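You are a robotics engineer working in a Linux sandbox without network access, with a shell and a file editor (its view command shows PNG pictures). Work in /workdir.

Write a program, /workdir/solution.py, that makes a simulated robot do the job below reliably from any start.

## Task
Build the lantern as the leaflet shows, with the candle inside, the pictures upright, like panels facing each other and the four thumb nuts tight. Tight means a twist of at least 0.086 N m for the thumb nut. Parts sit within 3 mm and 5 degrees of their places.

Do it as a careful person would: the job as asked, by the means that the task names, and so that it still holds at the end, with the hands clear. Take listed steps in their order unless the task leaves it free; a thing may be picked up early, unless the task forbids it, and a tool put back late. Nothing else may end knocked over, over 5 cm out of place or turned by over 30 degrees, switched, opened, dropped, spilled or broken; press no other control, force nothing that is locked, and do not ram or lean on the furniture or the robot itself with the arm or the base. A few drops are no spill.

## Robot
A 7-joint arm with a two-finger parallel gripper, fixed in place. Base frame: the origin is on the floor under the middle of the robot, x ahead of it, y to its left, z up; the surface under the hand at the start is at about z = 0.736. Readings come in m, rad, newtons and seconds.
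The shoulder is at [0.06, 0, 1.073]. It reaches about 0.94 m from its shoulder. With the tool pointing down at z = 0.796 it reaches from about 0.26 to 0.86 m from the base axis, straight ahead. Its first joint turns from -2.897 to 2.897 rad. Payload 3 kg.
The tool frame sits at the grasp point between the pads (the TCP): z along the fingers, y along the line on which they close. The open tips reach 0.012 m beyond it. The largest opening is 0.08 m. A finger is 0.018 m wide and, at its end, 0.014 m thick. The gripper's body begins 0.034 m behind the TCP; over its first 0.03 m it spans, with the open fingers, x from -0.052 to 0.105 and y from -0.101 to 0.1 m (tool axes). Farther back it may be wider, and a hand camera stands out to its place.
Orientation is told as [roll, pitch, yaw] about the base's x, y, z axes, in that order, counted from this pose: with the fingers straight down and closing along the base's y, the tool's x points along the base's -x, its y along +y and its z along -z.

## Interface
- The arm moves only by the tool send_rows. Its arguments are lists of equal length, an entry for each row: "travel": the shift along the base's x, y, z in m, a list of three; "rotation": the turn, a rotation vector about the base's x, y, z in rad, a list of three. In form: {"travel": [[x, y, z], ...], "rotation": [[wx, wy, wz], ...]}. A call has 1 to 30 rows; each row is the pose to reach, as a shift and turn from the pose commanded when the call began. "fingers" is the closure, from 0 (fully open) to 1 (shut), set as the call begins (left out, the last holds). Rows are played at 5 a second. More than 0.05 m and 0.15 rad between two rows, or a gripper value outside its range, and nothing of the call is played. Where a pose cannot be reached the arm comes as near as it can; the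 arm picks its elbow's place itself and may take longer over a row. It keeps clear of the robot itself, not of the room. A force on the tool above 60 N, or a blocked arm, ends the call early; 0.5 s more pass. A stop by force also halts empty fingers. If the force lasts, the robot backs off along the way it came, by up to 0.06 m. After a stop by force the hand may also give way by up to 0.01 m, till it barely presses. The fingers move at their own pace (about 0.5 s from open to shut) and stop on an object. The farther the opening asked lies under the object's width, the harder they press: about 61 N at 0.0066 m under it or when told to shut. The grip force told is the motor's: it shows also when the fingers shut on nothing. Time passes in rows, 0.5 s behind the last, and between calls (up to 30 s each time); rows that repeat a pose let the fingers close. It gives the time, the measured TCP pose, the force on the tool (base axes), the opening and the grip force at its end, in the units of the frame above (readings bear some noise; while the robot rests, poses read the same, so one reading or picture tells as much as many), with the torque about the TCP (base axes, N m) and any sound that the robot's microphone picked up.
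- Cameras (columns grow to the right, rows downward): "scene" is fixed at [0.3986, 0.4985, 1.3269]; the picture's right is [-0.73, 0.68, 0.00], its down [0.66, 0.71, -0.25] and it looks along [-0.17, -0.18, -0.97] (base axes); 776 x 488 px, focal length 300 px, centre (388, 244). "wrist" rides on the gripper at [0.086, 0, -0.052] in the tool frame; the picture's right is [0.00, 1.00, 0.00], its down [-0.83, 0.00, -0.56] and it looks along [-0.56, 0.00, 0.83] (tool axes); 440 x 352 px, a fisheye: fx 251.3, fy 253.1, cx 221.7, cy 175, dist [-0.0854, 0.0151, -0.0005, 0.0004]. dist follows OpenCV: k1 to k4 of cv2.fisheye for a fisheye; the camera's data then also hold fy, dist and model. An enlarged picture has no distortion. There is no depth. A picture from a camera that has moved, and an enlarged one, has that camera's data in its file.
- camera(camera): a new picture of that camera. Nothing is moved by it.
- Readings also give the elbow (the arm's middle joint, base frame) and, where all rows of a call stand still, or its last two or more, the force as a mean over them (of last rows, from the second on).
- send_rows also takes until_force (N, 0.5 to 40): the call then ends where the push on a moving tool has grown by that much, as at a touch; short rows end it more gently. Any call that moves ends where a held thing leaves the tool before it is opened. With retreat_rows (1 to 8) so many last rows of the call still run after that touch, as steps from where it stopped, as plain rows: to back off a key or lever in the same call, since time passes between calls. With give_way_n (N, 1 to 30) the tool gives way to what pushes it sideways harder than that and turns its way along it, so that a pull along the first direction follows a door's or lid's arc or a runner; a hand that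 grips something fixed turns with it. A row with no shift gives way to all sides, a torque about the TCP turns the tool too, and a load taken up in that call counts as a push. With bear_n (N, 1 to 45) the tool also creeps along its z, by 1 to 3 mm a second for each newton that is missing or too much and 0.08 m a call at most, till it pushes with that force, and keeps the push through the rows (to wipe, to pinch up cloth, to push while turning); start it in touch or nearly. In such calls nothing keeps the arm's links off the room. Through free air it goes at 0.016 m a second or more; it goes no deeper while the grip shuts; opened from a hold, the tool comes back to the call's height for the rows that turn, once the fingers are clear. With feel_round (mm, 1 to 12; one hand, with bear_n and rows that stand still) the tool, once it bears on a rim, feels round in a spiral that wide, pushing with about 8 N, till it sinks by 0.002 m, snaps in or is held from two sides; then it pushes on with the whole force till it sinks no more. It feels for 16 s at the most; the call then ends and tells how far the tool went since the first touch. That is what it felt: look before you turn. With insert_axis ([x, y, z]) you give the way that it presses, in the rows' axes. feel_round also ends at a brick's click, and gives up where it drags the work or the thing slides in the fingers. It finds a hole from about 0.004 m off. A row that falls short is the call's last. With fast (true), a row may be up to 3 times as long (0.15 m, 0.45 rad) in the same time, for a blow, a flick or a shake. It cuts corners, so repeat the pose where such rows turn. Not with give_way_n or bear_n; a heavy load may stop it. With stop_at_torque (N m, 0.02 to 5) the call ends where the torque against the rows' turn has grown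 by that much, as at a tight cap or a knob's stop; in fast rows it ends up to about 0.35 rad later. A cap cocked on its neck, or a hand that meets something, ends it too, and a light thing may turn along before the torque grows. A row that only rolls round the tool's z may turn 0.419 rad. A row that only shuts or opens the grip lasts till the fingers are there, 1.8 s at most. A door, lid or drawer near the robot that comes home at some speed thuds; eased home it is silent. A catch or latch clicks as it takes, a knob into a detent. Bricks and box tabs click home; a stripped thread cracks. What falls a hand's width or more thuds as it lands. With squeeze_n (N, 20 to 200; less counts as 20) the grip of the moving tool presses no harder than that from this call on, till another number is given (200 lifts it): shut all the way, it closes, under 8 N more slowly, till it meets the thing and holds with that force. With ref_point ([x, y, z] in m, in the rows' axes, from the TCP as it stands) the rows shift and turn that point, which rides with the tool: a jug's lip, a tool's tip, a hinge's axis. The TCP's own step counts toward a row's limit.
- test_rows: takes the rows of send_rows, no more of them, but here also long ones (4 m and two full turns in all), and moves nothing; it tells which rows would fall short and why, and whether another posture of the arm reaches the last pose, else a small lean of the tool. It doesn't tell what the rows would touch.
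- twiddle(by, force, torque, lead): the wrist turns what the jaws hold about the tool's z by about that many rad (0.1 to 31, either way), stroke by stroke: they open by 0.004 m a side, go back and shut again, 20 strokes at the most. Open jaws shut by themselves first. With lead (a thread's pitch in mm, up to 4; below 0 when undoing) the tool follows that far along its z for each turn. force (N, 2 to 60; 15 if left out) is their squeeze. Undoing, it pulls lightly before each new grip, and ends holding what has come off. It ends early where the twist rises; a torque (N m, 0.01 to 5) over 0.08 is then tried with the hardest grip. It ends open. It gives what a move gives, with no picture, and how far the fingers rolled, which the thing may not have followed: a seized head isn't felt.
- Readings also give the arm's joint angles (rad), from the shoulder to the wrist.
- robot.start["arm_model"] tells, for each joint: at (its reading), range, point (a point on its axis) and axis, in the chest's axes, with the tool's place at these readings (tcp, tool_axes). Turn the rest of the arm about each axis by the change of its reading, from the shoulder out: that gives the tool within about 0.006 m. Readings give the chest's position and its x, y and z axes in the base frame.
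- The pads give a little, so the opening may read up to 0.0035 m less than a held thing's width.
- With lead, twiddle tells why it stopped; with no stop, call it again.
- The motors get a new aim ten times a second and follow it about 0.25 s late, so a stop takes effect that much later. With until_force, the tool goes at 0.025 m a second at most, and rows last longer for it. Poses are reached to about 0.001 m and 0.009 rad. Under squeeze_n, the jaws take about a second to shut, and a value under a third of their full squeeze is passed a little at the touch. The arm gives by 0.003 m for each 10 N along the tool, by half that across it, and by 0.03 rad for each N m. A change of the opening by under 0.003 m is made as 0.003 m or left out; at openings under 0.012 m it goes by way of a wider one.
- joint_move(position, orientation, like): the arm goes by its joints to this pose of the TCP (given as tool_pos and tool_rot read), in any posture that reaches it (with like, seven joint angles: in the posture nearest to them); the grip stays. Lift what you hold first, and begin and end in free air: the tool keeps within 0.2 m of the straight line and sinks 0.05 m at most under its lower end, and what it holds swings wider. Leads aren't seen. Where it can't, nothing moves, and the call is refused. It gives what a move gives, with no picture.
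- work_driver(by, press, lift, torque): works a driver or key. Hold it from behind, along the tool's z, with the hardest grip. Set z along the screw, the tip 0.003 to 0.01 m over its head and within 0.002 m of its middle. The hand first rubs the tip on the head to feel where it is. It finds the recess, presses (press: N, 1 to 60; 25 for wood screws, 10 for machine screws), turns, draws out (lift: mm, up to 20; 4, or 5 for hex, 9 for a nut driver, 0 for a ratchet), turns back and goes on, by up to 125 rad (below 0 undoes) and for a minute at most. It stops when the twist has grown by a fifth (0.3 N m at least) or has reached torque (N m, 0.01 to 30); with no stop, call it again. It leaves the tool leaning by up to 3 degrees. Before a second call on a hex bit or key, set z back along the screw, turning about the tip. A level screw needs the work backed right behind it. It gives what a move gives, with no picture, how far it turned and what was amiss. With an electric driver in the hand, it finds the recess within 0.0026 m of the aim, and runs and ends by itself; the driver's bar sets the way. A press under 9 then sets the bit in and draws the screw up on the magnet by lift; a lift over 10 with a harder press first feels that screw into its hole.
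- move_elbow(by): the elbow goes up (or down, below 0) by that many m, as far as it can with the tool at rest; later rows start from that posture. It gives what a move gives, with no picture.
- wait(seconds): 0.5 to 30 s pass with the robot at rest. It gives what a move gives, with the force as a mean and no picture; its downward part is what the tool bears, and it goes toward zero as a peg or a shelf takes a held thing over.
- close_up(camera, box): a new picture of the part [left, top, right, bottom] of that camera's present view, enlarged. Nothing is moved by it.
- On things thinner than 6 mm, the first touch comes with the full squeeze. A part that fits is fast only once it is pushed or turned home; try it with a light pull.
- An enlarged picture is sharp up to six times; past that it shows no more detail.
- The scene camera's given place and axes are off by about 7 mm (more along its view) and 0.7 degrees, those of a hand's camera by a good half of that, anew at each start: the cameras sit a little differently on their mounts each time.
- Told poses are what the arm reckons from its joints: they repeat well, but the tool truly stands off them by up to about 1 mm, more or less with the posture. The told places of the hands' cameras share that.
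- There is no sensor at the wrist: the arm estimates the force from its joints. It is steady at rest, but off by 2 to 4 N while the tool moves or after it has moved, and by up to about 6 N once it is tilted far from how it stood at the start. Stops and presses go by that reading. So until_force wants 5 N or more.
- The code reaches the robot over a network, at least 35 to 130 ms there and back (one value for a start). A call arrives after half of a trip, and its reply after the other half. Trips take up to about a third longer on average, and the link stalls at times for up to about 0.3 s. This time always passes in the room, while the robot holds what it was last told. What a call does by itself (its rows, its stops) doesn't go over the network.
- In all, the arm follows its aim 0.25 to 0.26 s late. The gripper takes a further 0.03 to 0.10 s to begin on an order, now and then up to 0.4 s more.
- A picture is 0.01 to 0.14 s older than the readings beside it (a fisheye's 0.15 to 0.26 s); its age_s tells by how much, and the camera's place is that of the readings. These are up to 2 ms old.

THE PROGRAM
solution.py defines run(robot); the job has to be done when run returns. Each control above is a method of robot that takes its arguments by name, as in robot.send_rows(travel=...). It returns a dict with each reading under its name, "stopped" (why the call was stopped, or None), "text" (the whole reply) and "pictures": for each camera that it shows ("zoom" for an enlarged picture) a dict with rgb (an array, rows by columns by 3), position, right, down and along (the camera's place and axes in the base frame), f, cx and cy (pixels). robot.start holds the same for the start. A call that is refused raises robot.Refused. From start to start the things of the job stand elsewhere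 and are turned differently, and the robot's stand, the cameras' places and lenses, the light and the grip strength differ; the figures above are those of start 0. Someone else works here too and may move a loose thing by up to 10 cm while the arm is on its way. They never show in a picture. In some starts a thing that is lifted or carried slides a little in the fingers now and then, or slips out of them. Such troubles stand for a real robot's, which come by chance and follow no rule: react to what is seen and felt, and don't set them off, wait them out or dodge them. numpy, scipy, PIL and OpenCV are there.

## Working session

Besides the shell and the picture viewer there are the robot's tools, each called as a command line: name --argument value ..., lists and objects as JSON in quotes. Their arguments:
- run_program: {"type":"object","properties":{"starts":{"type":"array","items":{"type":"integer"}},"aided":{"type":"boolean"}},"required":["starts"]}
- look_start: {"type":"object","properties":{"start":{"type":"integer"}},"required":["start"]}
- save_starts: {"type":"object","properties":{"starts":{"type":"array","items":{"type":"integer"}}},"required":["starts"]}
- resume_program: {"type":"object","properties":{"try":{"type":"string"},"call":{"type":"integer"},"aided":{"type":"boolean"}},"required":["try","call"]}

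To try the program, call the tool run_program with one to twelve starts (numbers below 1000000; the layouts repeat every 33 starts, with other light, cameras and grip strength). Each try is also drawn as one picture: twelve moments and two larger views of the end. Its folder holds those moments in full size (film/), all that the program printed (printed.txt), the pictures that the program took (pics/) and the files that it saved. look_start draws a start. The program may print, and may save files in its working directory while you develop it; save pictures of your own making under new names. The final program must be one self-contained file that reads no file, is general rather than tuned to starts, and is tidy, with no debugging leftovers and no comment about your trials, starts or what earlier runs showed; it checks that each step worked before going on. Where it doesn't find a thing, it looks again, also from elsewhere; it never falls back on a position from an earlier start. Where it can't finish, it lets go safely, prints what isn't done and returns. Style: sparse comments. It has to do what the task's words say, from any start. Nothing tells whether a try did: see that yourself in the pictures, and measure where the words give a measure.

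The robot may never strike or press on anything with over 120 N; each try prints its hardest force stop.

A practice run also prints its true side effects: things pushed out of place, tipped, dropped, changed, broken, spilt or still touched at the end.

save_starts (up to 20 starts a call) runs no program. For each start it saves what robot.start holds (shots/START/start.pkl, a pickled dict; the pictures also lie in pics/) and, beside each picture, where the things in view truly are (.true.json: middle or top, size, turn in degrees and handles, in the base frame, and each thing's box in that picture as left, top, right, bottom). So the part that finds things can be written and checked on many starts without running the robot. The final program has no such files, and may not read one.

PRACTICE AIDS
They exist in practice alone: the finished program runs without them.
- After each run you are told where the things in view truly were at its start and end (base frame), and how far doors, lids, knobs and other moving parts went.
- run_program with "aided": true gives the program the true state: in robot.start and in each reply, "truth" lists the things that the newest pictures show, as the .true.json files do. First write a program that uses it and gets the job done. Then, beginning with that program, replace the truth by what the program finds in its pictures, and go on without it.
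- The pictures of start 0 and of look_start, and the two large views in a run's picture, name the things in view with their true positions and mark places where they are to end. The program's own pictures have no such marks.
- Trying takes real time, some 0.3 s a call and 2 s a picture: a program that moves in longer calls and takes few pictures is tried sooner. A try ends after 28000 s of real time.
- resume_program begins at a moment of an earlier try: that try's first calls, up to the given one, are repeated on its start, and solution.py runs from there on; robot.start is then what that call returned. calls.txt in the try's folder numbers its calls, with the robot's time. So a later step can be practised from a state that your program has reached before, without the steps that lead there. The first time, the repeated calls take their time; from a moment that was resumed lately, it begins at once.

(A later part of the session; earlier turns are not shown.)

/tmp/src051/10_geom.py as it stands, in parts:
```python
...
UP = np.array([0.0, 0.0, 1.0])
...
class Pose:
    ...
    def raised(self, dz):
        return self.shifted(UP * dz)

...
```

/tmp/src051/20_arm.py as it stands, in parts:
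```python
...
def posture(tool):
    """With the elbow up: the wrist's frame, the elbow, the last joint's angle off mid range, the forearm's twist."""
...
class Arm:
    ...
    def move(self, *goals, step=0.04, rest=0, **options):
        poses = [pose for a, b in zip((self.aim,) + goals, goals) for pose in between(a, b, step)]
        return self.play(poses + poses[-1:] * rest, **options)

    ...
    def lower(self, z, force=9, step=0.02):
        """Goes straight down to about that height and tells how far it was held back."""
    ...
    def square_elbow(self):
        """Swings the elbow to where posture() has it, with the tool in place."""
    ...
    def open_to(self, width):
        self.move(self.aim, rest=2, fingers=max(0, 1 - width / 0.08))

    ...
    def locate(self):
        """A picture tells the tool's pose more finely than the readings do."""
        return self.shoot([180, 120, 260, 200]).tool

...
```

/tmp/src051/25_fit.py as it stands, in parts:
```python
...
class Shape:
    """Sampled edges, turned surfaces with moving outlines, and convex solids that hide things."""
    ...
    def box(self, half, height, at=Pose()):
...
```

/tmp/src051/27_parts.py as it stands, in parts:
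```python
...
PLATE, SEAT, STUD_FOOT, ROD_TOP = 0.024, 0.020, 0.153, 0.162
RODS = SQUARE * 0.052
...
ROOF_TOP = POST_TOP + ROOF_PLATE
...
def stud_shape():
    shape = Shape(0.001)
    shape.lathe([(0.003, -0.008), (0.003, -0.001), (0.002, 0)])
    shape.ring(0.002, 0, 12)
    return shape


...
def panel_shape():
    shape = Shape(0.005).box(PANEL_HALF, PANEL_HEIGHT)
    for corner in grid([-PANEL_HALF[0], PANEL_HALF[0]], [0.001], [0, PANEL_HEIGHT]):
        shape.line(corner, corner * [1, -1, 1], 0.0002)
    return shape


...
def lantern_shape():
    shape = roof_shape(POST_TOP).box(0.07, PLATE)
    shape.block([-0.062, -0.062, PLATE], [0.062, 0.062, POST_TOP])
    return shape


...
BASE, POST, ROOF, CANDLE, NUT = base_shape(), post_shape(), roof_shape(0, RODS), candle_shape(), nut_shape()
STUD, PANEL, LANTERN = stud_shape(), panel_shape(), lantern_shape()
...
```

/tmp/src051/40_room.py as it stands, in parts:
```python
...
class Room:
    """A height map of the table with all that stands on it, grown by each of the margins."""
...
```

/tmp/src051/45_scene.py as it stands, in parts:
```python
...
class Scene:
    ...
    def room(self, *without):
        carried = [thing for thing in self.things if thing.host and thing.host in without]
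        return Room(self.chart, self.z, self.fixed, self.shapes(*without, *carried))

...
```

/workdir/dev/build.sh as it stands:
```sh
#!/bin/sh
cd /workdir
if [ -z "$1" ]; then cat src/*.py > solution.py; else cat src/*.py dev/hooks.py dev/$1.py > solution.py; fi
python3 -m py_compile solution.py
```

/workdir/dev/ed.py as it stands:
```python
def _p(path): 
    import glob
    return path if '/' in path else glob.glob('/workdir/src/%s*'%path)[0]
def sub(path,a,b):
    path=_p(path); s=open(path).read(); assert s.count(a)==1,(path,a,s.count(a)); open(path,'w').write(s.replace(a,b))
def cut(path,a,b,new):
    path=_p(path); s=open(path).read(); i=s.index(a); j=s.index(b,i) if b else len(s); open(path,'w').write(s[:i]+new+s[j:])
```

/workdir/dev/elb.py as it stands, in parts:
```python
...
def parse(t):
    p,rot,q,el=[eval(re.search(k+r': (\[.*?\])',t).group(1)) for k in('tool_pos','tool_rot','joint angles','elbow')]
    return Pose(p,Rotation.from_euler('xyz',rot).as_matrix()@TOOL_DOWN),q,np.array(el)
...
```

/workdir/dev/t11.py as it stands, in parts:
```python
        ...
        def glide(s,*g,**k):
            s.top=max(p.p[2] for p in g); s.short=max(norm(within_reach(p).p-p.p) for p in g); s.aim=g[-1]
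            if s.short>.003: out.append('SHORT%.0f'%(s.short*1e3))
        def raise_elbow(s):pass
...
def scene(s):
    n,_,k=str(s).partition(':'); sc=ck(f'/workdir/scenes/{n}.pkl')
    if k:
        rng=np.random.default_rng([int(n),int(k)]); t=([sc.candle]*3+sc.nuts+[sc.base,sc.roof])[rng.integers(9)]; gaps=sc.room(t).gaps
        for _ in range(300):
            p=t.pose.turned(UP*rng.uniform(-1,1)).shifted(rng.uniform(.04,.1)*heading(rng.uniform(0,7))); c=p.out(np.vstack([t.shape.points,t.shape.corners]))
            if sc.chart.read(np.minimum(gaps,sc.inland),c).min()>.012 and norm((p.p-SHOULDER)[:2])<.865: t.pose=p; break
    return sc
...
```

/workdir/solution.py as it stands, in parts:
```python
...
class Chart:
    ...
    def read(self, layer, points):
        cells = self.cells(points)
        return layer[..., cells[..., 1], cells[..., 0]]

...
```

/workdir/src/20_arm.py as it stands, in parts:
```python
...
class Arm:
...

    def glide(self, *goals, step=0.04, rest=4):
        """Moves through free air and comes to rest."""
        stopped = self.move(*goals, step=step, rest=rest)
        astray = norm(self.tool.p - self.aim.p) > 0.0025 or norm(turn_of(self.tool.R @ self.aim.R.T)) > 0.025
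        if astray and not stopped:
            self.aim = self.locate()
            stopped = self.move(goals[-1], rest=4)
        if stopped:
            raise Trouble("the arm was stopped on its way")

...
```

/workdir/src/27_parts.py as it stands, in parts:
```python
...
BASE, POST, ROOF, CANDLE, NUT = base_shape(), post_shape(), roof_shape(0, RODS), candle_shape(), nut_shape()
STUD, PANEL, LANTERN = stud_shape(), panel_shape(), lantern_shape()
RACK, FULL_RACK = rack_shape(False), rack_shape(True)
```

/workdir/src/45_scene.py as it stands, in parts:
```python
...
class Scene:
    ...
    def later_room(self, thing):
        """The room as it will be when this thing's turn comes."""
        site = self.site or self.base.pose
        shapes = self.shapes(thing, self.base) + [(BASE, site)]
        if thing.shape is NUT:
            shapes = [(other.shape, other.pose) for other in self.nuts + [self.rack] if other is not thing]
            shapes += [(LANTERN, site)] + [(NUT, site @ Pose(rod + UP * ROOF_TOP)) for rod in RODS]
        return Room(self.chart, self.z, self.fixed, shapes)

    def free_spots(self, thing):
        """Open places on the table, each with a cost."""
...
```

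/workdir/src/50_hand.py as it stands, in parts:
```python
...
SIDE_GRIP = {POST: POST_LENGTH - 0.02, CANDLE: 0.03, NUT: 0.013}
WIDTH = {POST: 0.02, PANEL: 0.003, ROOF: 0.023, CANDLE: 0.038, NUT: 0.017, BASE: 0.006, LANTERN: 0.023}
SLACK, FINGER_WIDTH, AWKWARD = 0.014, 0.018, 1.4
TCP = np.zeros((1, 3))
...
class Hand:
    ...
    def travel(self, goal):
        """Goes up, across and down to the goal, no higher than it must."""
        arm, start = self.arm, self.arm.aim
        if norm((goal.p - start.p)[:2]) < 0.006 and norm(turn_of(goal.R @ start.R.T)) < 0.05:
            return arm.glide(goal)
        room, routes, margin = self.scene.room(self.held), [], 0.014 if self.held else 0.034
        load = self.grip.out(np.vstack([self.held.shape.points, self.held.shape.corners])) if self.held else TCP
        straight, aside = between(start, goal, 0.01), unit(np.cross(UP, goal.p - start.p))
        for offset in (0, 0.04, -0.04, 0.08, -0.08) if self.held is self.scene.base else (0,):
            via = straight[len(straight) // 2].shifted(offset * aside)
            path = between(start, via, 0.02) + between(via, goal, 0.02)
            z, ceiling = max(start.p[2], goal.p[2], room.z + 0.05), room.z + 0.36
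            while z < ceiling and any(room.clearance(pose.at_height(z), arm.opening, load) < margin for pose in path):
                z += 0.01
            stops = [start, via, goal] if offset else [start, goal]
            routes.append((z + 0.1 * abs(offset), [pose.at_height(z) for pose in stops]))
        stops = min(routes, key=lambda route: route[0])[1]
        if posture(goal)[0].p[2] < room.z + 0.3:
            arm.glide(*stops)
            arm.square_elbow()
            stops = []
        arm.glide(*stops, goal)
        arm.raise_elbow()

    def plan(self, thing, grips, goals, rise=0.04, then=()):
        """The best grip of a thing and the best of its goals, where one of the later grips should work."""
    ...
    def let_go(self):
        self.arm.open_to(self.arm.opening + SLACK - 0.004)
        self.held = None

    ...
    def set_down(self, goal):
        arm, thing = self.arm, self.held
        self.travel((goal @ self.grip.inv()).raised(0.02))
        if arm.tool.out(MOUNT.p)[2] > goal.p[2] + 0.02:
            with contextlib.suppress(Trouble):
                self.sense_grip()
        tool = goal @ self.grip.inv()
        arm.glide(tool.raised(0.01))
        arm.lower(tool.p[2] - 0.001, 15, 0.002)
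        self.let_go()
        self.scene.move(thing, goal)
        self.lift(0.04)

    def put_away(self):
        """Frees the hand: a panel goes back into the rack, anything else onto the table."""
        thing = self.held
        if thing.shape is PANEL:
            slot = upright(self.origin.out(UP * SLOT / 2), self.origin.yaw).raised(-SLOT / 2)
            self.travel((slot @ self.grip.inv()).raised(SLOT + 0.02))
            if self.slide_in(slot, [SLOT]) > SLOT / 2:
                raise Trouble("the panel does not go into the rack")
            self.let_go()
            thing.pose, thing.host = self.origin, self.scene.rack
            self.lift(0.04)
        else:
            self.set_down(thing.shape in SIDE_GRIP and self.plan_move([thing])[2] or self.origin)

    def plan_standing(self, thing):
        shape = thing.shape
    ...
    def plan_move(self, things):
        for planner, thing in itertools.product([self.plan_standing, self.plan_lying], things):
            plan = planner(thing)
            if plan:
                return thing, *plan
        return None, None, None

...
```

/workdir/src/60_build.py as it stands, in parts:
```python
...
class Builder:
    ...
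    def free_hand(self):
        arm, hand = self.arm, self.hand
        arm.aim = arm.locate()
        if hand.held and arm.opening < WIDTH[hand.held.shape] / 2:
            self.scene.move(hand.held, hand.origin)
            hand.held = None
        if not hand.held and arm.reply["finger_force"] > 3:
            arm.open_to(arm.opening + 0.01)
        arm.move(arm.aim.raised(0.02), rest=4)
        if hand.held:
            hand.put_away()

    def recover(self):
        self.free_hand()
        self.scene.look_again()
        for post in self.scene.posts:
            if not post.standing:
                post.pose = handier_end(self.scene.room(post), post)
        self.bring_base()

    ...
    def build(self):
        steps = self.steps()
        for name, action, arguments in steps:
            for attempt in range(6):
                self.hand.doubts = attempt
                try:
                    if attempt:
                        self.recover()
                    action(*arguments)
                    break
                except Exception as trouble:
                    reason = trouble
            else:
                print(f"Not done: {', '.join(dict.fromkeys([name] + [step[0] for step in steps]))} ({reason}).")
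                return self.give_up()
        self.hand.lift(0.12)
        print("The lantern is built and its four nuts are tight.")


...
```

View /workdir/v/a.png

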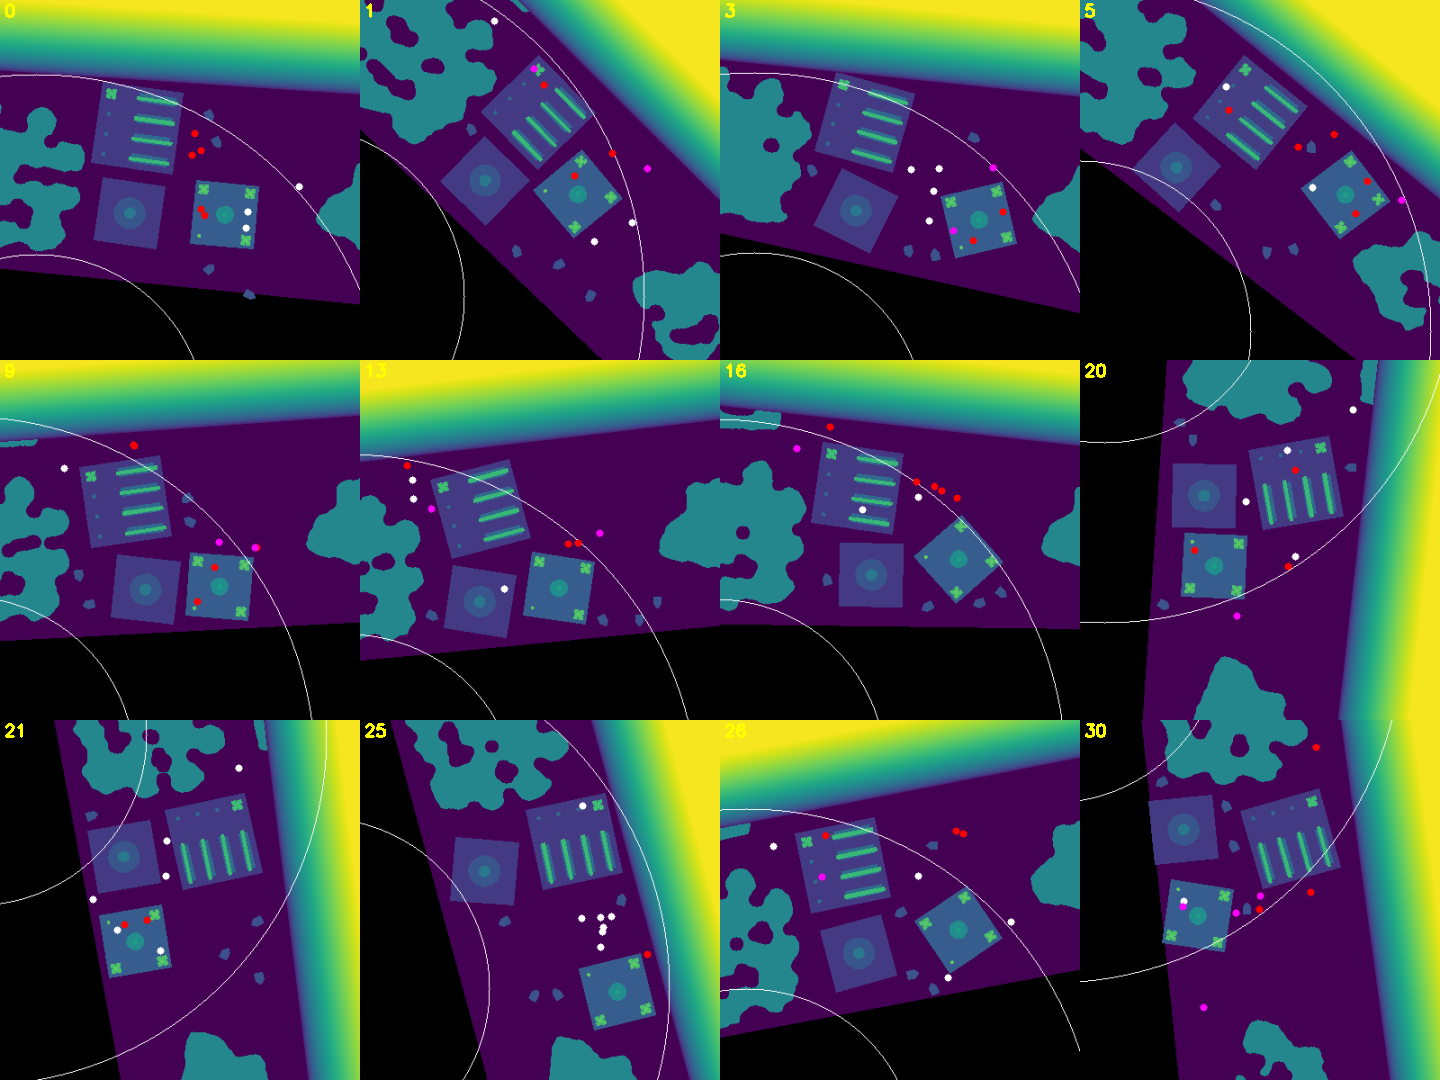

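```bash
cd /workdir && PYTHONPATH=dev python3 - <<'E'
from ed import *
sub('20','''    def glide(self, *goals, step=0.04, rest=4):
        """Moves through free air and comes to rest."""
        stopped = self.move(*goals, step=step, rest=rest)
''','''    def glide(self, *goals, step=0.04, rest=4, **options):
        """Moves through free air and comes to rest."""
        stopped = self.move(*goals, step=step, rest=rest, **options)
''')
sub('20','''            stopped = self.move(goals[-1], rest=4)
''','''            stopped = self.move(goals[-1], rest=4, **options)
''')
sub('50','''        """Goes up, across and down to the goal, no higher than it must."""''','''        """Goes up and across, no higher than it must, then feels its way down to the goal."""''')
sub('50','''            return arm.glide(goal)
''','''            return arm.glide(goal, until_force=BUMP)
''')
cut('50','''        stops = min(routes, key=lambda route: route[0])[1]''','''        arm.raise_elbow()
''','''        arm.glide(*min(routes, key=lambda route: route[0])[1])
        if posture(goal)[0].p[2] < room.z + 0.3:
            arm.square_elbow()
        arm.glide(goal, until_force=BUMP)
''')
sub('50','SLACK, FINGER_WIDTH, AWKWARD = 0.014, 0.018, 1.4','SLACK, FINGER_WIDTH, AWKWARD, BUMP = 0.014, 0.018, 1.4, 15')
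sub('50','''        arm.glide(tool.raised(0.01))
        arm.lower(tool.p[2] - 0.001, 15, 0.002)
''','''        arm.glide(tool.raised(0.01), until_force=BUMP)
        arm.lower(tool.p[2] - 0.001, BUMP, 0.002)
''')
sub('50','''        """Frees the hand: a panel goes back into the rack, anything else onto the table."""''','''        """Frees the hand: a thing goes back where it came from, or else onto a free spot."""''')
sub('50','''        else:
            self.set_down(thing.shape in SIDE_GRIP and self.plan_move([thing])[2] or self.origin)
''','''        elif thing.shape is POST or thing.stray and not self.plan(thing, [], [(self.origin, 0)]):
            self.set_down(self.plan_move([thing])[2] or self.origin)
        else:
            self.set_down(self.origin)
''')
sub('27','''STUD, PANEL, LANTERN = stud_shape(), panel_shape(), lantern_shape()''','''STUD, PANEL, LANTERN, SLAB = stud_shape(), panel_shape(), lantern_shape(), Shape(0.07).box(0.07, PLATE)''')
sub('45','''        """The room as it will be when this thing's turn comes."""''','''        """The room as it will be when this thing's turn comes, with the base's way to its site blocked."""''')
sub('45','''            shapes += [(LANTERN, site)] + [(NUT, site @ Pose(rod + UP * ROOF_TOP)) for rod in RODS]
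        return Room(self.chart, self.z, self.fixed, shapes)
''','''            shapes += [(LANTERN, site)] + [(NUT, site @ Pose(rod + UP * ROOF_TOP)) for rod in RODS]
        way = [(SLAB, Pose(place, site.R)) for place in np.linspace(self.base.pose.p, site.p, 5)[1:]]
        return Room(self.chart, self.z, self.fixed, shapes + way)
''')
cut('60','''        arm.aim = arm.locate()
        if hand.held and arm.opening''','''    def recover''','''        arm.aim = arm.locate()
        if not hand.held and arm.reply["finger_force"] > 3:
            arm.open_to(arm.opening + 0.01)
        if hand.held is not self.scene.base:
            arm.move(arm.aim.raised(0.02), rest=4)
        if hand.held and arm.opening < WIDTH[hand.held.shape] / 2:
            self.scene.move(hand.held, hand.origin)
            hand.let_go()
        if hand.held:
            hand.put_away()

''')
sub('60','''            for attempt in range(6):
                self.hand.doubts = attempt
''','''            for attempt in range(9):
                self.hand.doubts = min(attempt, 5)
''')
E
cd dev; timeout 570 python3 t11.py 30 0 1 2 3 4 5 6 7 8 9 10 11 12 13 14
```

```text
0 19 moves 21 early baca tight 6 
1 19 moves 21 early cacan1n3 tight 6 SHORT15
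30 44 moves 28 early n3bacan0n2n3baca tight 4 TROUBLE0 no way to tak;
2 25 moves 22 early n2n3baca tight 5 
3 23 moves 24 early bacaca tight 4 
5 15 moves 20 early ca tight 4 
4 25 moves 21 early n1n3baca tight 6 
7 15 moves 20 early ca tight 5 SHORT6
6 30 moves 23 early can0n1baca tight 6 
8 30 moves 24 early can2bacan3 tight 5 
9 30 moves 23 early can2baca tight 6 
10 24 moves 22 early baca tight 4 
11 30 moves 22 early can2baca tight 5 
12 27 moves 24 early n0n1bacaca tight 4 
14 29 moves 23 early n0n1n2bacan3 tight 4 
13 43 moves 24 early can0n1n2n3baca tight 5 SHORT4
```

```bash
cd /workdir; diff -r /tmp/src051 src | grep -c '^[<>]'; cd dev; timeout 570 python3 t11.py 15 16 17 18 19 20 21 22 23 25 26 27 28 29 31 32
```

```text
65
15 22 moves 23 early n3baca tight 4 
16 24 moves 23 early can2baca tight 4 
18 13 moves 19 early ca tight 4 
17 18 moves 22 early n1n3baca tight 7 
19 16 moves 20 early can0n3 tight 5 
21 23 moves 23 early n3bacan2 tight 4 
20 41 moves 24 early can0n2n3baca tight 4 
22 16 moves 21 early can0n2 tight 4 
23 15 moves 19 early can2 tight 5 
25 23 moves 22 early n1baca tight 4 
26 28 moves 22 early n0n2baca tight 8 
27 19 moves 22 early can0n2 tight 5 
28 16 moves 21 early ca tight 4 SHORT12
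31 22 moves 23 early n1n2baca tight 4 
29 35 moves 24 early n0n1n2bacaca tight 4 SHORT9
32 20 moves 21 early baca tight 5 
```

```bash
cd /workdir && dev/build.sh e0 && python3 -c "import ast;ast.parse(open('solution.py').read())" && awk 'length>120' src/*.py | wc -l; pgrep -fa t11.py
```

```text
0
```

run_program --starts '[1185,1176,1159,1134,1218,1195,1198,1204,1207,1216,1217]' --aided true

```text
start 1185: the program ran to its end; ended at 1347 s after 756 calls; force stops 0; side effects: none; picture: runs/052_start1185/film.png
truly, at the start (base frame, m): lantern base middle [0.631, -0.662, 0.827], turned -75.0 degrees; battery candle middle [0.386, -0.644, 0.779], turned 57.0 degrees; lantern roof middle [0.349, -0.44, 0.768], turned -84.0 degrees; grooved post middle [0.504, -0.415, 0.816], turned -74.0 degrees; red lantern panel middle [0.53, -0.515, 0.814], turned -74.0 degrees; grooved post middle [0.547, -0.403, 0.816], turned -74.0 degrees; cream lantern panel middle [0.574, -0.502, 0.814], turned -74.0 degrees; grooved post middle [0.591, -0.391, 0.816], turned -74.0 degrees; red lantern panel middle [0.617, -0.49, 0.814], turned -74.0 degrees; grooved post middle [0.634, -0.378, 0.816], turned -74.0 degrees; cream lantern panel middle [0.66, -0.478, 0.814], turned -74.0 degrees; thumb nut middle [0.382, -0.697, 0.755], turned -174.0 degrees; thumb nut middle [0.443, -0.387, 0.755], turned 113.0 degrees; thumb nut middle [0.468, -0.727, 0.755], turned 33.0 degrees; thumb nut middle [0.471, -0.683, 0.755], turned 86.0 degrees; clay teapot middle [0.348, -0.289, 0.769], turned -84.0 degrees
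truly, at the end (base frame, m): lantern base middle [0.447, -0.687, 0.827], turned -8.0 degrees; battery candle middle [0.389, -0.391, 0.787], turned -168.0 degrees; lantern roof middle [0.349, -0.44, 0.768], turned -84.0 degrees; grooved post middle [0.504, -0.415, 0.816], turned -74.0 degrees; red lantern panel middle [0.53, -0.514, 0.814], turned -74.0 degrees; grooved post middle [0.547, -0.403, 0.816], turned -74.0 degrees; cream lantern panel middle [0.574, -0.502, 0.814], turned -74.0 degrees; grooved post middle [0.591, -0.391, 0.816], turned -74.0 degrees; red lantern panel middle [0.617, -0.49, 0.814], turned -74.0 degrees; grooved post middle [0.634, -0.378, 0.816], turned -74.0 degrees; cream lantern panel middle [0.66, -0.478, 0.814], turned -74.0 degrees; thumb nut middle [0.439, -0.533, 0.755], turned -124.0 degrees; thumb nut middle [0.443, -0.387, 0.755], turned 113.0 degrees; thumb nut middle [0.46, -0.472, 0.755], turned 93.0 degrees; thumb nut middle [0.31, -0.342, 0.755], turned 120.0 degrees; parts rack middle [0.587, -0.462, 0.762], turned -74.0 degrees
Not done: base, candle, nuts, posts, panels, roof (the arm was stopped on its way).

start 1176: the program ran to its end; ended at 2104 s after 999 calls; force stops 0; side effects: none; picture: runs/052_start1176/film.png
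truly, at the start (base frame, m): lantern base middle [0.574, -0.431, 0.812], turned -86.0 degrees; battery candle middle [0.438, -0.598, 0.764], turned 24.0 degrees; lantern roof middle [0.389, -0.272, 0.754], turned -80.0 degrees; grooved post middle [0.508, -0.187, 0.802], turned -78.0 degrees; red lantern panel middle [0.529, -0.288, 0.799], turned -78.0 degrees; grooved post middle [0.552, -0.177, 0.802], turned -78.0 degrees; cream lantern panel middle [0.573, -0.278, 0.799], turned -78.0 degrees; grooved post middle [0.596, -0.167, 0.802], turned -78.0 degrees; red lantern panel middle [0.617, -0.268, 0.799], turned -78.0 degrees; grooved post middle [0.64, -0.158, 0.802], turned -78.0 degrees; cream lantern panel middle [0.661, -0.259, 0.799], turned -78.0 degrees; thumb nut middle [0.319, -0.181, 0.74], turned 17.0 degrees; thumb nut middle [0.531, -0.583, 0.74], turned 166.0 degrees; thumb nut middle [0.588, -0.575, 0.74], turned 77.0 degrees; thumb nut middle [0.69, -0.543, 0.74], turned -79.0 degrees; tea set case middle [0.441, 0.138, 0.744], turned -80.0 degrees
truly, at the end (base frame, m): lantern base middle [0.414, -0.459, 0.812], turned -80.0 degrees; lantern roof middle [0.414, -0.459, 0.899], turned -80.0 degrees; red lantern panel middle [0.363, -0.468, 0.815], turned -80.0 degrees; grooved post middle [0.371, -0.519, 0.814], turned 8.0 degrees; grooved post middle [0.354, -0.416, 0.814], turned 8.0 degrees; thumb nut middle [0.355, -0.416, 0.896], turned -48.0 degrees; thumb nut middle [0.372, -0.519, 0.896], turned 160.0 degrees; thumb nut middle [0.474, -0.502, 0.896], turned -39.0 degrees; thumb nut middle [0.457, -0.399, 0.896], turned -103.0 degrees
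The lantern is built and its four nuts are tight.

start 1159: the program ran to its end; ended at 4151 s after 1780 calls; force stops 0; side effects: lantern nut on the floor; picture: runs/052_start1159/film.png
truly, at the start (base frame, m): lantern base middle [0.428, -0.64, 0.825], turned 104.0 degrees; battery candle middle [0.252, -0.683, 0.777], turned 133.0 degrees; lantern roof middle [0.297, -0.417, 0.767], turned -93.0 degrees; grooved post middle [0.433, -0.365, 0.815], turned -98.0 degrees; red lantern panel middle [0.417, -0.466, 0.812], turned -98.0 degrees; grooved post middle [0.478, -0.371, 0.815], turned -98.0 degrees; cream lantern panel middle [0.462, -0.473, 0.812], turned -98.0 degrees; grooved post middle [0.523, -0.377, 0.815], turned -98.0 degrees; red lantern panel middle [0.506, -0.479, 0.812], turned -98.0 degrees; grooved post middle [0.567, -0.384, 0.815], turned -98.0 degrees; cream lantern panel middle [0.551, -0.486, 0.812], turned -98.0 degrees; thumb nut middle [0.307, -0.663, 0.753], turned -102.0 degrees; thumb nut middle [0.242, -0.568, 0.753], turned 132.0 degrees; thumb nut middle [0.196, -0.691, 0.753], turned -175.0 degrees; thumb nut middle [0.295, -0.591, 0.753], turned 99.0 degrees; small pitcher middle [0.373, -0.274, 0.772], turned -96.0 degrees
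truly, at the end (base frame, m): lantern base middle [0.347, -0.641, 0.825], turned 121.0 degrees; lantern roof middle [0.347, -0.642, 0.912], turned -149.0 degrees; red lantern panel middle [0.392, -0.615, 0.828], turned -60.0 degrees; grooved post middle [0.418, -0.659, 0.827], turned -146.0 degrees; cream lantern panel middle [0.322, -0.597, 0.828], turned -149.0 degrees; grooved post middle [0.276, -0.623, 0.827], turned 120.0 degrees; grooved post middle [0.365, -0.57, 0.827], turned 31.0 degrees; thumb nut middle [0.418, -0.659, 0.909], turned 146.0 degrees; thumb nut middle [0.329, -0.713, 0.909], turned 117.0 degrees; thumb nut middle [0.276, -0.623, 0.909], turned 83.0 degrees; parts rack middle [0.491, -0.441, 0.761], turned -98.0 degrees; tea strainer middle [0.457, -0.285, 0.758], turned -96.0 degrees; small pitcher middle [0.373, -0.274, 0.772], turned -96.0 degrees; tea caddy middle [0.466, -0.206, 0.772], turned -96.0 degrees; leaflet middle [0.712, -0.547, 0.877], turned -101.0 degrees; clay teapot middle [0.292, -0.234, 0.767], turned -96.0 degrees
Not done: nuts (the nut is not where it was).

start 1134: the program ran to its end; ended at 1221 s after 702 calls; force stops 0; side effects: none; picture: runs/052_start1134/film.png
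truly, at the start (base frame, m): lantern base middle [0.644, 0.466, 0.831], turned -8.0 degrees; battery candle middle [0.771, 0.441, 0.783], turned 145.0 degrees; lantern roof middle [0.417, 0.37, 0.772], turned -95.0 degrees; grooved post middle [0.389, 0.504, 0.82], turned -4.0 degrees; red lantern panel middle [0.491, 0.495, 0.818], turned -4.0 degrees; grooved post middle [0.392, 0.549, 0.82], turned -4.0 degrees; cream lantern panel middle [0.494, 0.54, 0.818], turned -4.0 degrees; grooved post middle [0.395, 0.594, 0.82], turned -4.0 degrees; red lantern panel middle [0.498, 0.585, 0.818], turned -4.0 degrees; grooved post middle [0.398, 0.639, 0.82], turned -4.0 degrees; cream lantern panel middle [0.501, 0.63, 0.818], turned -4.0 degrees; thumb nut middle [0.564, 0.364, 0.759], turned 41.0 degrees; thumb nut middle [0.687, 0.587, 0.759], turned -65.0 degrees; thumb nut middle [0.757, 0.254, 0.759], turned -179.0 degrees; thumb nut middle [0.62, 0.291, 0.759], turned 78.0 degrees; small pitcher middle [0.297, 0.445, 0.778], turned -8.0 degrees
truly, at the end (base frame, m): lantern base middle [0.664, 0.351, 0.831], turned -53.0 degrees; battery candle middle [0.665, 0.35, 0.803], turned -149.0 degrees; lantern roof middle [0.417, 0.37, 0.772], turned -95.0 degrees; grooved post middle [0.611, 0.476, 0.76], turned 135.0 degrees; red lantern panel middle [0.484, 0.503, 0.818], turned -4.0 degrees; grooved post middle [0.738, 0.34, 0.832], turned 37.0 degrees; cream lantern panel middle [0.492, 0.548, 0.818], turned -4.0 degrees; grooved post middle [0.675, 0.424, 0.832], turned 37.0 degrees; red lantern panel middle [0.495, 0.587, 0.818], turned -4.0 degrees; grooved post middle [0.654, 0.278, 0.832], turned 37.0 degrees; cream lantern panel middle [0.498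, 0.632, 0.818], turned -4.0 degrees; thumb nut middle [0.309, 0.33, 0.759], turned 63.0 degrees; thumb nut middle [0.687, 0.587, 0.759], turned -65.0 degrees; thumb nut middle [0.757, 0.254, 0.759], turned -179.0 degrees; thumb nut middle [0.528, 0.322, 0.759], turned 128.0 degrees; parts rack middle [0.459, 0.57, 0.766], turned -4.0 degrees
Not done: posts, panels, roof, nuts (the arm was stopped on its way).

start 1218: the program ran to its end; ended at 2333 s after 1092 calls; force stops 0; side effects: none; picture: runs/052_start1218/film.png
truly, at the start (base frame, m): lantern base middle [0.631, -0.662, 0.827], turned -75.0 degrees; battery candle middle [0.386, -0.644, 0.779], turned 57.0 degrees; lantern roof middle [0.349, -0.44, 0.768], turned -84.0 degrees; grooved post middle [0.504, -0.415, 0.816], turned -74.0 degrees; red lantern panel middle [0.53, -0.515, 0.814], turned -74.0 degrees; grooved post middle [0.547, -0.403, 0.816], turned -74.0 degrees; cream lantern panel middle [0.574, -0.502, 0.814], turned -74.0 degrees; grooved post middle [0.591, -0.391, 0.816], turned -74.0 degrees; red lantern panel middle [0.617, -0.49, 0.814], turned -74.0 degrees; grooved post middle [0.634, -0.378, 0.816], turned -74.0 degrees; cream lantern panel middle [0.66, -0.478, 0.814], turned -74.0 degrees; thumb nut middle [0.382, -0.697, 0.755], turned -174.0 degrees; thumb nut middle [0.443, -0.387, 0.755], turned 113.0 degrees; thumb nut middle [0.468, -0.727, 0.755], turned 33.0 degrees; thumb nut middle [0.471, -0.683, 0.755], turned 86.0 degrees; clay teapot middle [0.348, -0.289, 0.769], turned -84.0 degrees
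truly, at the end (base frame, m): lantern base middle [0.379, -0.65, 0.827], turned -121.0 degrees; lantern roof middle [0.379, -0.65, 0.913], turned -121.0 degrees; grooved post middle [0.308, -0.668, 0.828], turned -31.0 degrees; red lantern panel middle [0.335, -0.622, 0.83], turned -121.0 degrees; grooved post middle [0.361, -0.578, 0.828], turned -30.0 degrees; thumb nut middle [0.307, -0.668, 0.911], turned -118.0 degrees; thumb nut middle [0.45, -0.631, 0.911], turned -44.0 degrees; thumb nut middle [0.36, -0.579, 0.911], turned -53.0 degrees; thumb nut middle [0.397, -0.721, 0.911], turned 136.0 degrees
The lantern is built and its four nuts are tight.

start 1195: the program ran to its end; ended at 1884 s after 836 calls; force stops 0; side effects: none; picture: runs/052_start1195/film.png
truly, at the start (base frame, m): lantern base middle [0.498, 0.49, 0.819], turned -36.0 degrees; battery candle middle [0.508, 0.328, 0.771], turned -54.0 degrees; lantern roof middle [0.242, 0.495, 0.761], turned 143.0 degrees; grooved post middle [0.266, 0.627, 0.809], turned -35.0 degrees; red lantern panel middle [0.349, 0.566, 0.806], turned -35.0 degrees; grooved post middle [0.292, 0.663, 0.809], turned -35.0 degrees; cream lantern panel middle [0.375, 0.602, 0.806], turned -35.0 degrees; grooved post middle [0.318, 0.7, 0.809], turned -35.0 degrees; red lantern panel middle [0.401, 0.639, 0.806], turned -35.0 degrees; grooved post middle [0.344, 0.737, 0.809], turned -35.0 degrees; cream lantern panel middle [0.427, 0.676, 0.806], turned -35.0 degrees; thumb nut middle [0.407, 0.414, 0.747], turned 36.0 degrees; thumb nut middle [0.583, 0.368, 0.747], turned 98.0 degrees; thumb nut middle [0.352, 0.366, 0.747], turned 62.0 degrees; thumb nut middle [0.6, 0.426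, 0.747], turned -22.0 degrees; clay teapot middle [0.114, 0.592, 0.761], turned -36.0 degrees
truly, at the end (base frame, m): lantern base middle [0.495, 0.488, 0.819], turned -36.0 degrees; lantern roof middle [0.495, 0.489, 0.906], turned 144.0 degrees; grooved post middle [0.506, 0.416, 0.821], turned 53.0 degrees; red lantern panel middle [0.465, 0.446, 0.822], turned -37.0 degrees; grooved post middle [0.423, 0.478, 0.821], turned -127.0 degrees; thumb nut middle [0.506, 0.416, 0.903], turned -153.0 degrees; thumb nut middle [0.423, 0.478, 0.903], turned 165.0 degrees; thumb nut middle [0.484, 0.561, 0.903], turned -169.0 degrees; thumb nut middle [0.568, 0.499, 0.903], turned -147.0 degrees; parts rack middle [0.36, 0.641, 0.755], turned -35.0 degrees; leaflet middle [0.568, 0.774, 0.871], turned -41.0 degrees; small pitcher middle [0.189, 0.642, 0.766], turned -36.0 degrees; tea strainer middle [0.242, 0.709, 0.752], turned -36.0 degrees
The lantern is built and its four nuts are tight.

start 1198: the program ran to its end; ended at 626 s after 348 calls; force stops 0; side effects: none; picture: runs/052_start1198/film.png
truly, at the start (base frame, m): lantern base middle [0.563, 0.517, 0.822], turned 2.0 degrees; battery candle middle [0.69, 0.428, 0.774], turned -33.0 degrees; lantern roof middle [0.354, 0.356, 0.763], turned 85.0 degrees; grooved post middle [0.295, 0.517, 0.811], turned -2.0 degrees; red lantern panel middle [0.398, 0.511, 0.809], turned -2.0 degrees; grooved post middle [0.296, 0.562, 0.811], turned -2.0 degrees; cream lantern panel middle [0.399, 0.556, 0.809], turned -2.0 degrees; grooved post middle [0.298, 0.607, 0.811], turned -2.0 degrees; red lantern panel middle [0.401, 0.601, 0.809], turned -2.0 degrees; grooved post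 middle [0.3, 0.652, 0.811], turned -2.0 degrees; cream lantern panel middle [0.402, 0.646, 0.809], turned -2.0 degrees; thumb nut middle [0.603, 0.303, 0.75], turned -8.0 degrees; thumb nut middle [0.678, 0.347, 0.75], turned 129.0 degrees; thumb nut middle [0.499, 0.653, 0.75], turned -124.0 degrees; thumb nut middle [0.557, 0.284, 0.75], turned -1.0 degrees; clay teapot middle [0.183, 0.352, 0.764], turned -1.0 degrees
truly, at the end (base frame, m): lantern base middle [0.562, 0.448, 0.822], turned -10.0 degrees; battery candle middle [0.78, 0.499, 0.76], turned 169.0 degrees; lantern roof middle [0.354, 0.356, 0.763], turned 85.0 degrees; grooved post middle [0.295, 0.517, 0.811], turned -2.0 degrees; red lantern panel middle [0.398, 0.511, 0.809], turned -2.0 degrees; grooved post middle [0.296, 0.562, 0.811], turned -2.0 degrees; cream lantern panel middle [0.399, 0.556, 0.809], turned -2.0 degrees; grooved post middle [0.298, 0.607, 0.811], turned -2.0 degrees; red lantern panel middle [0.401, 0.601, 0.809], turned -2.0 degrees; grooved post middle [0.3, 0.652, 0.811], turned -2.0 degrees; cream lantern panel middle [0.402, 0.646, 0.809], turned -2.0 degrees; thumb nut middle [0.603, 0.303, 0.75], turned -8.0 degrees; thumb nut middle [0.678, 0.347, 0.75], turned 129.0 degrees; thumb nut middle [0.499, 0.653, 0.75], turned -124.0 degrees; thumb nut middle [0.557, 0.284, 0.75], turned -1.0 degrees; parts rack middle [0.365, 0.582, 0.757], turned -2.0 degrees
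Not done: candle, nuts, posts, panels, roof (there is no way to take a candle).

start 1204: the program ran to its end; ended at 2091 s after 980 calls; force stops 0; side effects: none; picture: runs/052_start1204/film.png
truly, at the start (base frame, m): lantern base middle [0.671, 0.61, 0.828], turned -14.0 degrees; battery candle middle [0.525, 0.566, 0.78], turned -10.0 degrees; lantern roof middle [0.407, 0.436, 0.769], turned -1.0 degrees; grooved post middle [0.3, 0.57, 0.817], turned -8.0 degrees; red lantern panel middle [0.402, 0.554, 0.815], turned -8.0 degrees; grooved post middle [0.306, 0.614, 0.817], turned -8.0 degrees; cream lantern panel middle [0.408, 0.599, 0.815], turned -8.0 degrees; grooved post middle [0.312, 0.659, 0.817], turned -8.0 degrees; red lantern panel middle [0.414, 0.643, 0.815], turned -8.0 degrees; grooved post middle [0.318, 0.704, 0.817], turned -8.0 degrees; cream lantern panel middle [0.42, 0.688, 0.815], turned -8.0 degrees; thumb nut middle [0.308, 0.426, 0.756], turned 99.0 degrees; thumb nut middle [0.697, 0.394, 0.756], turned -39.0 degrees; thumb nut middle [0.621, 0.451, 0.756], turned 124.0 degrees; thumb nut middle [0.646, 0.372, 0.756], turned -162.0 degrees; clay teapot middle [0.194, 0.408, 0.77], turned -1.0 degrees
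truly, at the end (base frame, m): lantern base middle [0.591, 0.441, 0.828], turned -17.0 degrees; lantern roof middle [0.591, 0.442, 0.914], turned -17.0 degrees; grooved post middle [0.558, 0.506, 0.829], turned 72.0 degrees; cream lantern panel middle [0.542, 0.457, 0.831], turned 72.0 degrees; grooved post middle [0.625, 0.376, 0.829], turned 75.0 degrees; red lantern panel middle [0.575, 0.391, 0.831], turned -17.0 degrees; grooved post middle [0.526, 0.407, 0.829], turned 161.0 degrees; thumb nut middle [0.526, 0.407, 0.912], turned -141.0 degrees; thumb nut middle [0.656, 0.475, 0.912], turned 162.0 degrees; thumb nut middle [0.625, 0.376, 0.912], turned 3.0 degrees; thumb nut middle [0.557, 0.506, 0.912], turned 11.0 degrees; parts rack middle [0.376, 0.626, 0.763], turned -8.0 degrees; small pitcher middle [0.227, 0.492, 0.775], turned -1.0 degrees
The lantern is built and its four nuts are tight.

start 1207: the program ran to its end; ended at 1884 s after 787 calls; force stops 0; side effects: none; picture: runs/052_start1207/film.png
truly, at the start (base frame, m): lantern base middle [0.47, 0.443, 0.822], turned -104.0 degrees; battery candle middle [0.574, 0.324, 0.774], turned 89.0 degrees; lantern roof middle [0.254, 0.399, 0.763], turned -12.0 degrees; grooved post middle [0.239, 0.539, 0.811], turned -15.0 degrees; red lantern panel middle [0.338, 0.51, 0.809], turned -15.0 degrees; grooved post middle [0.251, 0.582, 0.811], turned -15.0 degrees; cream lantern panel middle [0.35, 0.554, 0.809], turned -15.0 degrees; grooved post middle [0.263, 0.626, 0.811], turned -15.0 degrees; red lantern panel middle [0.362, 0.597, 0.809], turned -15.0 degrees; grooved post middle [0.274, 0.669, 0.811], turned -15.0 degrees; cream lantern panel middle [0.373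, 0.641, 0.809], turned -15.0 degrees; thumb nut middle [0.537, 0.263, 0.75], turned -40.0 degrees; thumb nut middle [0.508, 0.557, 0.75], turned -24.0 degrees; thumb nut middle [0.356, 0.336, 0.75], turned -169.0 degrees; thumb nut middle [0.593, 0.433, 0.75], turned -41.0 degrees; parts rack middle [0.322, 0.586, 0.757], turned -15.0 degrees
truly, at the end (base frame, m): lantern base middle [0.458, 0.437, 0.822], turned -115.0 degrees; lantern roof middle [0.457, 0.437, 0.908], turned -25.0 degrees; grooved post middle [0.432, 0.506, 0.823], turned 65.0 degrees; cream lantern panel middle [0.41, 0.459, 0.825], turned 65.0 degrees; grooved post middle [0.483, 0.368, 0.823], turned 66.0 degrees; red lantern panel middle [0.436, 0.39, 0.825], turned -25.0 degrees; grooved post middle [0.389, 0.412, 0.823], turned 155.0 degrees; thumb nut middle [0.432, 0.506, 0.906], turned -163.0 degrees; thumb nut middle [0.527, 0.462, 0.906], turned 168.0 degrees; thumb nut middle [0.483, 0.368, 0.906], turned -151.0 degrees; thumb nut middle [0.389, 0.412, 0.906], turned -160.0 degrees; parts rack middle [0.323, 0.586, 0.757], turned -15.0 degrees; small pitcher middle [0.126, 0.5, 0.768], turned -14.0 degrees; tea strainer middle [0.149, 0.582, 0.755], turned -14.0 degrees; clay teapot middle [0.075, 0.425, 0.764], turned -14.0 degrees
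The lantern is built and its four nuts are tight.

start 1216: the program ran to its end; ended at 1968 s after 914 calls; force stops 0; side effects: none; picture: runs/052_start1216/film.png
truly, at the start (base frame, m): lantern base middle [0.356, 0.501, 0.826], turned -32.0 degrees; battery candle middle [0.434, 0.599, 0.778], turned 1.0 degrees; lantern roof middle [0.142, 0.486, 0.768], turned -39.0 degrees; grooved post middle [0.152, 0.668, 0.816], turned -38.0 degrees; red lantern panel middle [0.233, 0.604, 0.813], turned -38.0 degrees; grooved post middle [0.179, 0.704, 0.816], turned -38.0 degrees; cream lantern panel middle [0.26, 0.64, 0.813], turned -38.0 degrees; grooved post middle [0.207, 0.74, 0.816], turned -38.0 degrees; red lantern panel middle [0.287, 0.675, 0.813], turned -38.0 degrees; grooved post middle [0.234, 0.775, 0.816], turned -38.0 degrees; cream lantern panel middle [0.315, 0.711, 0.813], turned -38.0 degrees; thumb nut middle [0.375, 0.35, 0.754], turned -91.0 degrees; thumb nut middle [0.479, 0.435, 0.754], turned 31.0 degrees; thumb nut middle [0.263, 0.368, 0.754], turned -42.0 degrees; thumb nut middle [0.233, 0.417, 0.754], turned 130.0 degrees; tea towel middle [0.638, 0.297, 0.765], its own corners [[0.686, 0.372, 0.748], [0.739, 0.292, 0.746], [0.715, 0.315, 0.78], [0.545, 0.276, 0.747]], 25% lying open
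truly, at the end (base frame, m): lantern base middle [0.387, 0.505, 0.826], turned -34.0 degrees; lantern roof middle [0.387, 0.505, 0.913], turned -34.0 degrees; grooved post middle [0.374, 0.577, 0.828], turned 56.0 degrees; grooved post middle [0.316, 0.491, 0.828], turned 55.0 degrees; red lantern panel middle [0.357, 0.462, 0.829], turned -35.0 degrees; grooved post middle [0.401, 0.432, 0.828], turned 147.0 degrees; thumb nut middle [0.374, 0.577, 0.91], turned -149.0 degrees; thumb nut middle [0.315, 0.491, 0.91], turned -84.0 degrees; thumb nut middle [0.401, 0.432, 0.91], turned -84.0 degrees; thumb nut middle [0.46, 0.518, 0.91], turned -172.0 degrees; tea towel middle [0.638, 0.297, 0.765], its own corners [[0.686, 0.372, 0.748], [0.739, 0.292, 0.746], [0.715, 0.315, 0.78], [0.545, 0.276, 0.747]], 25% lying open; leaflet middle [0.527, 0.76, 0.878], turned -35.0 degrees; parts rack middle [0.246, 0.679, 0.762], turned -38.0 degrees
The lantern is built and its four nuts are tight.

start 1217: the program ran to its end; ended at 2061 s after 950 calls; force stops 0; side effects: none; picture: runs/052_start1217/film.png
truly, at the start (base frame, m): lantern base middle [0.623, 0.511, 0.825], turned -2.0 degrees; battery candle middle [0.751, 0.444, 0.777], turned 12.0 degrees; lantern roof middle [0.41, 0.413, 0.767], turned -16.0 degrees; grooved post middle [0.372, 0.554, 0.815], turned -5.0 degrees; red lantern panel middle [0.475, 0.543, 0.812], turned -5.0 degrees; grooved post middle [0.376, 0.599, 0.815], turned -5.0 degrees; cream lantern panel middle [0.479, 0.588, 0.812], turned -5.0 degrees; grooved post middle [0.38, 0.644, 0.815], turned -5.0 degrees; red lantern panel middle [0.483, 0.633, 0.812], turned -5.0 degrees; grooved post middle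 [0.384, 0.688, 0.815], turned -5.0 degrees; cream lantern panel middle [0.487, 0.677, 0.812], turned -5.0 degrees; thumb nut middle [0.522, 0.304, 0.753], turned -60.0 degrees; thumb nut middle [0.643, 0.37, 0.753], turned 39.0 degrees; thumb nut middle [0.561, 0.347, 0.753], turned 2.0 degrees; thumb nut middle [0.564, 0.41, 0.753], turned 64.0 degrees; clay teapot middle [0.247, 0.392, 0.767], turned -3.0 degrees
truly, at the end (base frame, m): lantern base middle [0.623, 0.41, 0.825], turned 15.0 degrees; lantern roof middle [0.623, 0.411, 0.912], turned 15.0 degrees; grooved post middle [0.659, 0.475, 0.827], turned 106.0 degrees; red lantern panel middle [0.609, 0.461, 0.828], turned -165.0 degrees; grooved post middle [0.687, 0.374, 0.827], turned 106.0 degrees; cream lantern panel middle [0.573, 0.397, 0.828], turned 106.0 degrees; grooved post middle [0.559, 0.447, 0.827], turned 106.0 degrees; red lantern panel middle [0.638, 0.36, 0.828], turned 16.0 degrees; grooved post middle [0.587, 0.346, 0.827], turned 105.0 degrees; thumb nut middle [0.587, 0.346, 0.909], turned 116.0 degrees; thumb nut middle [0.559, 0.447, 0.909], turned -146.0 degrees; thumb nut middle [0.687, 0.374, 0.909], turned -120.0 degrees; thumb nut middle [0.659, 0.474, 0.909], turned -105.0 degrees; parts rack middle [0.446, 0.615, 0.761], turned -5.0 degrees; small pitcher middle [0.283, 0.475, 0.772], turned -3.0 degrees
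The lantern is built and its four nuts are tight.
```

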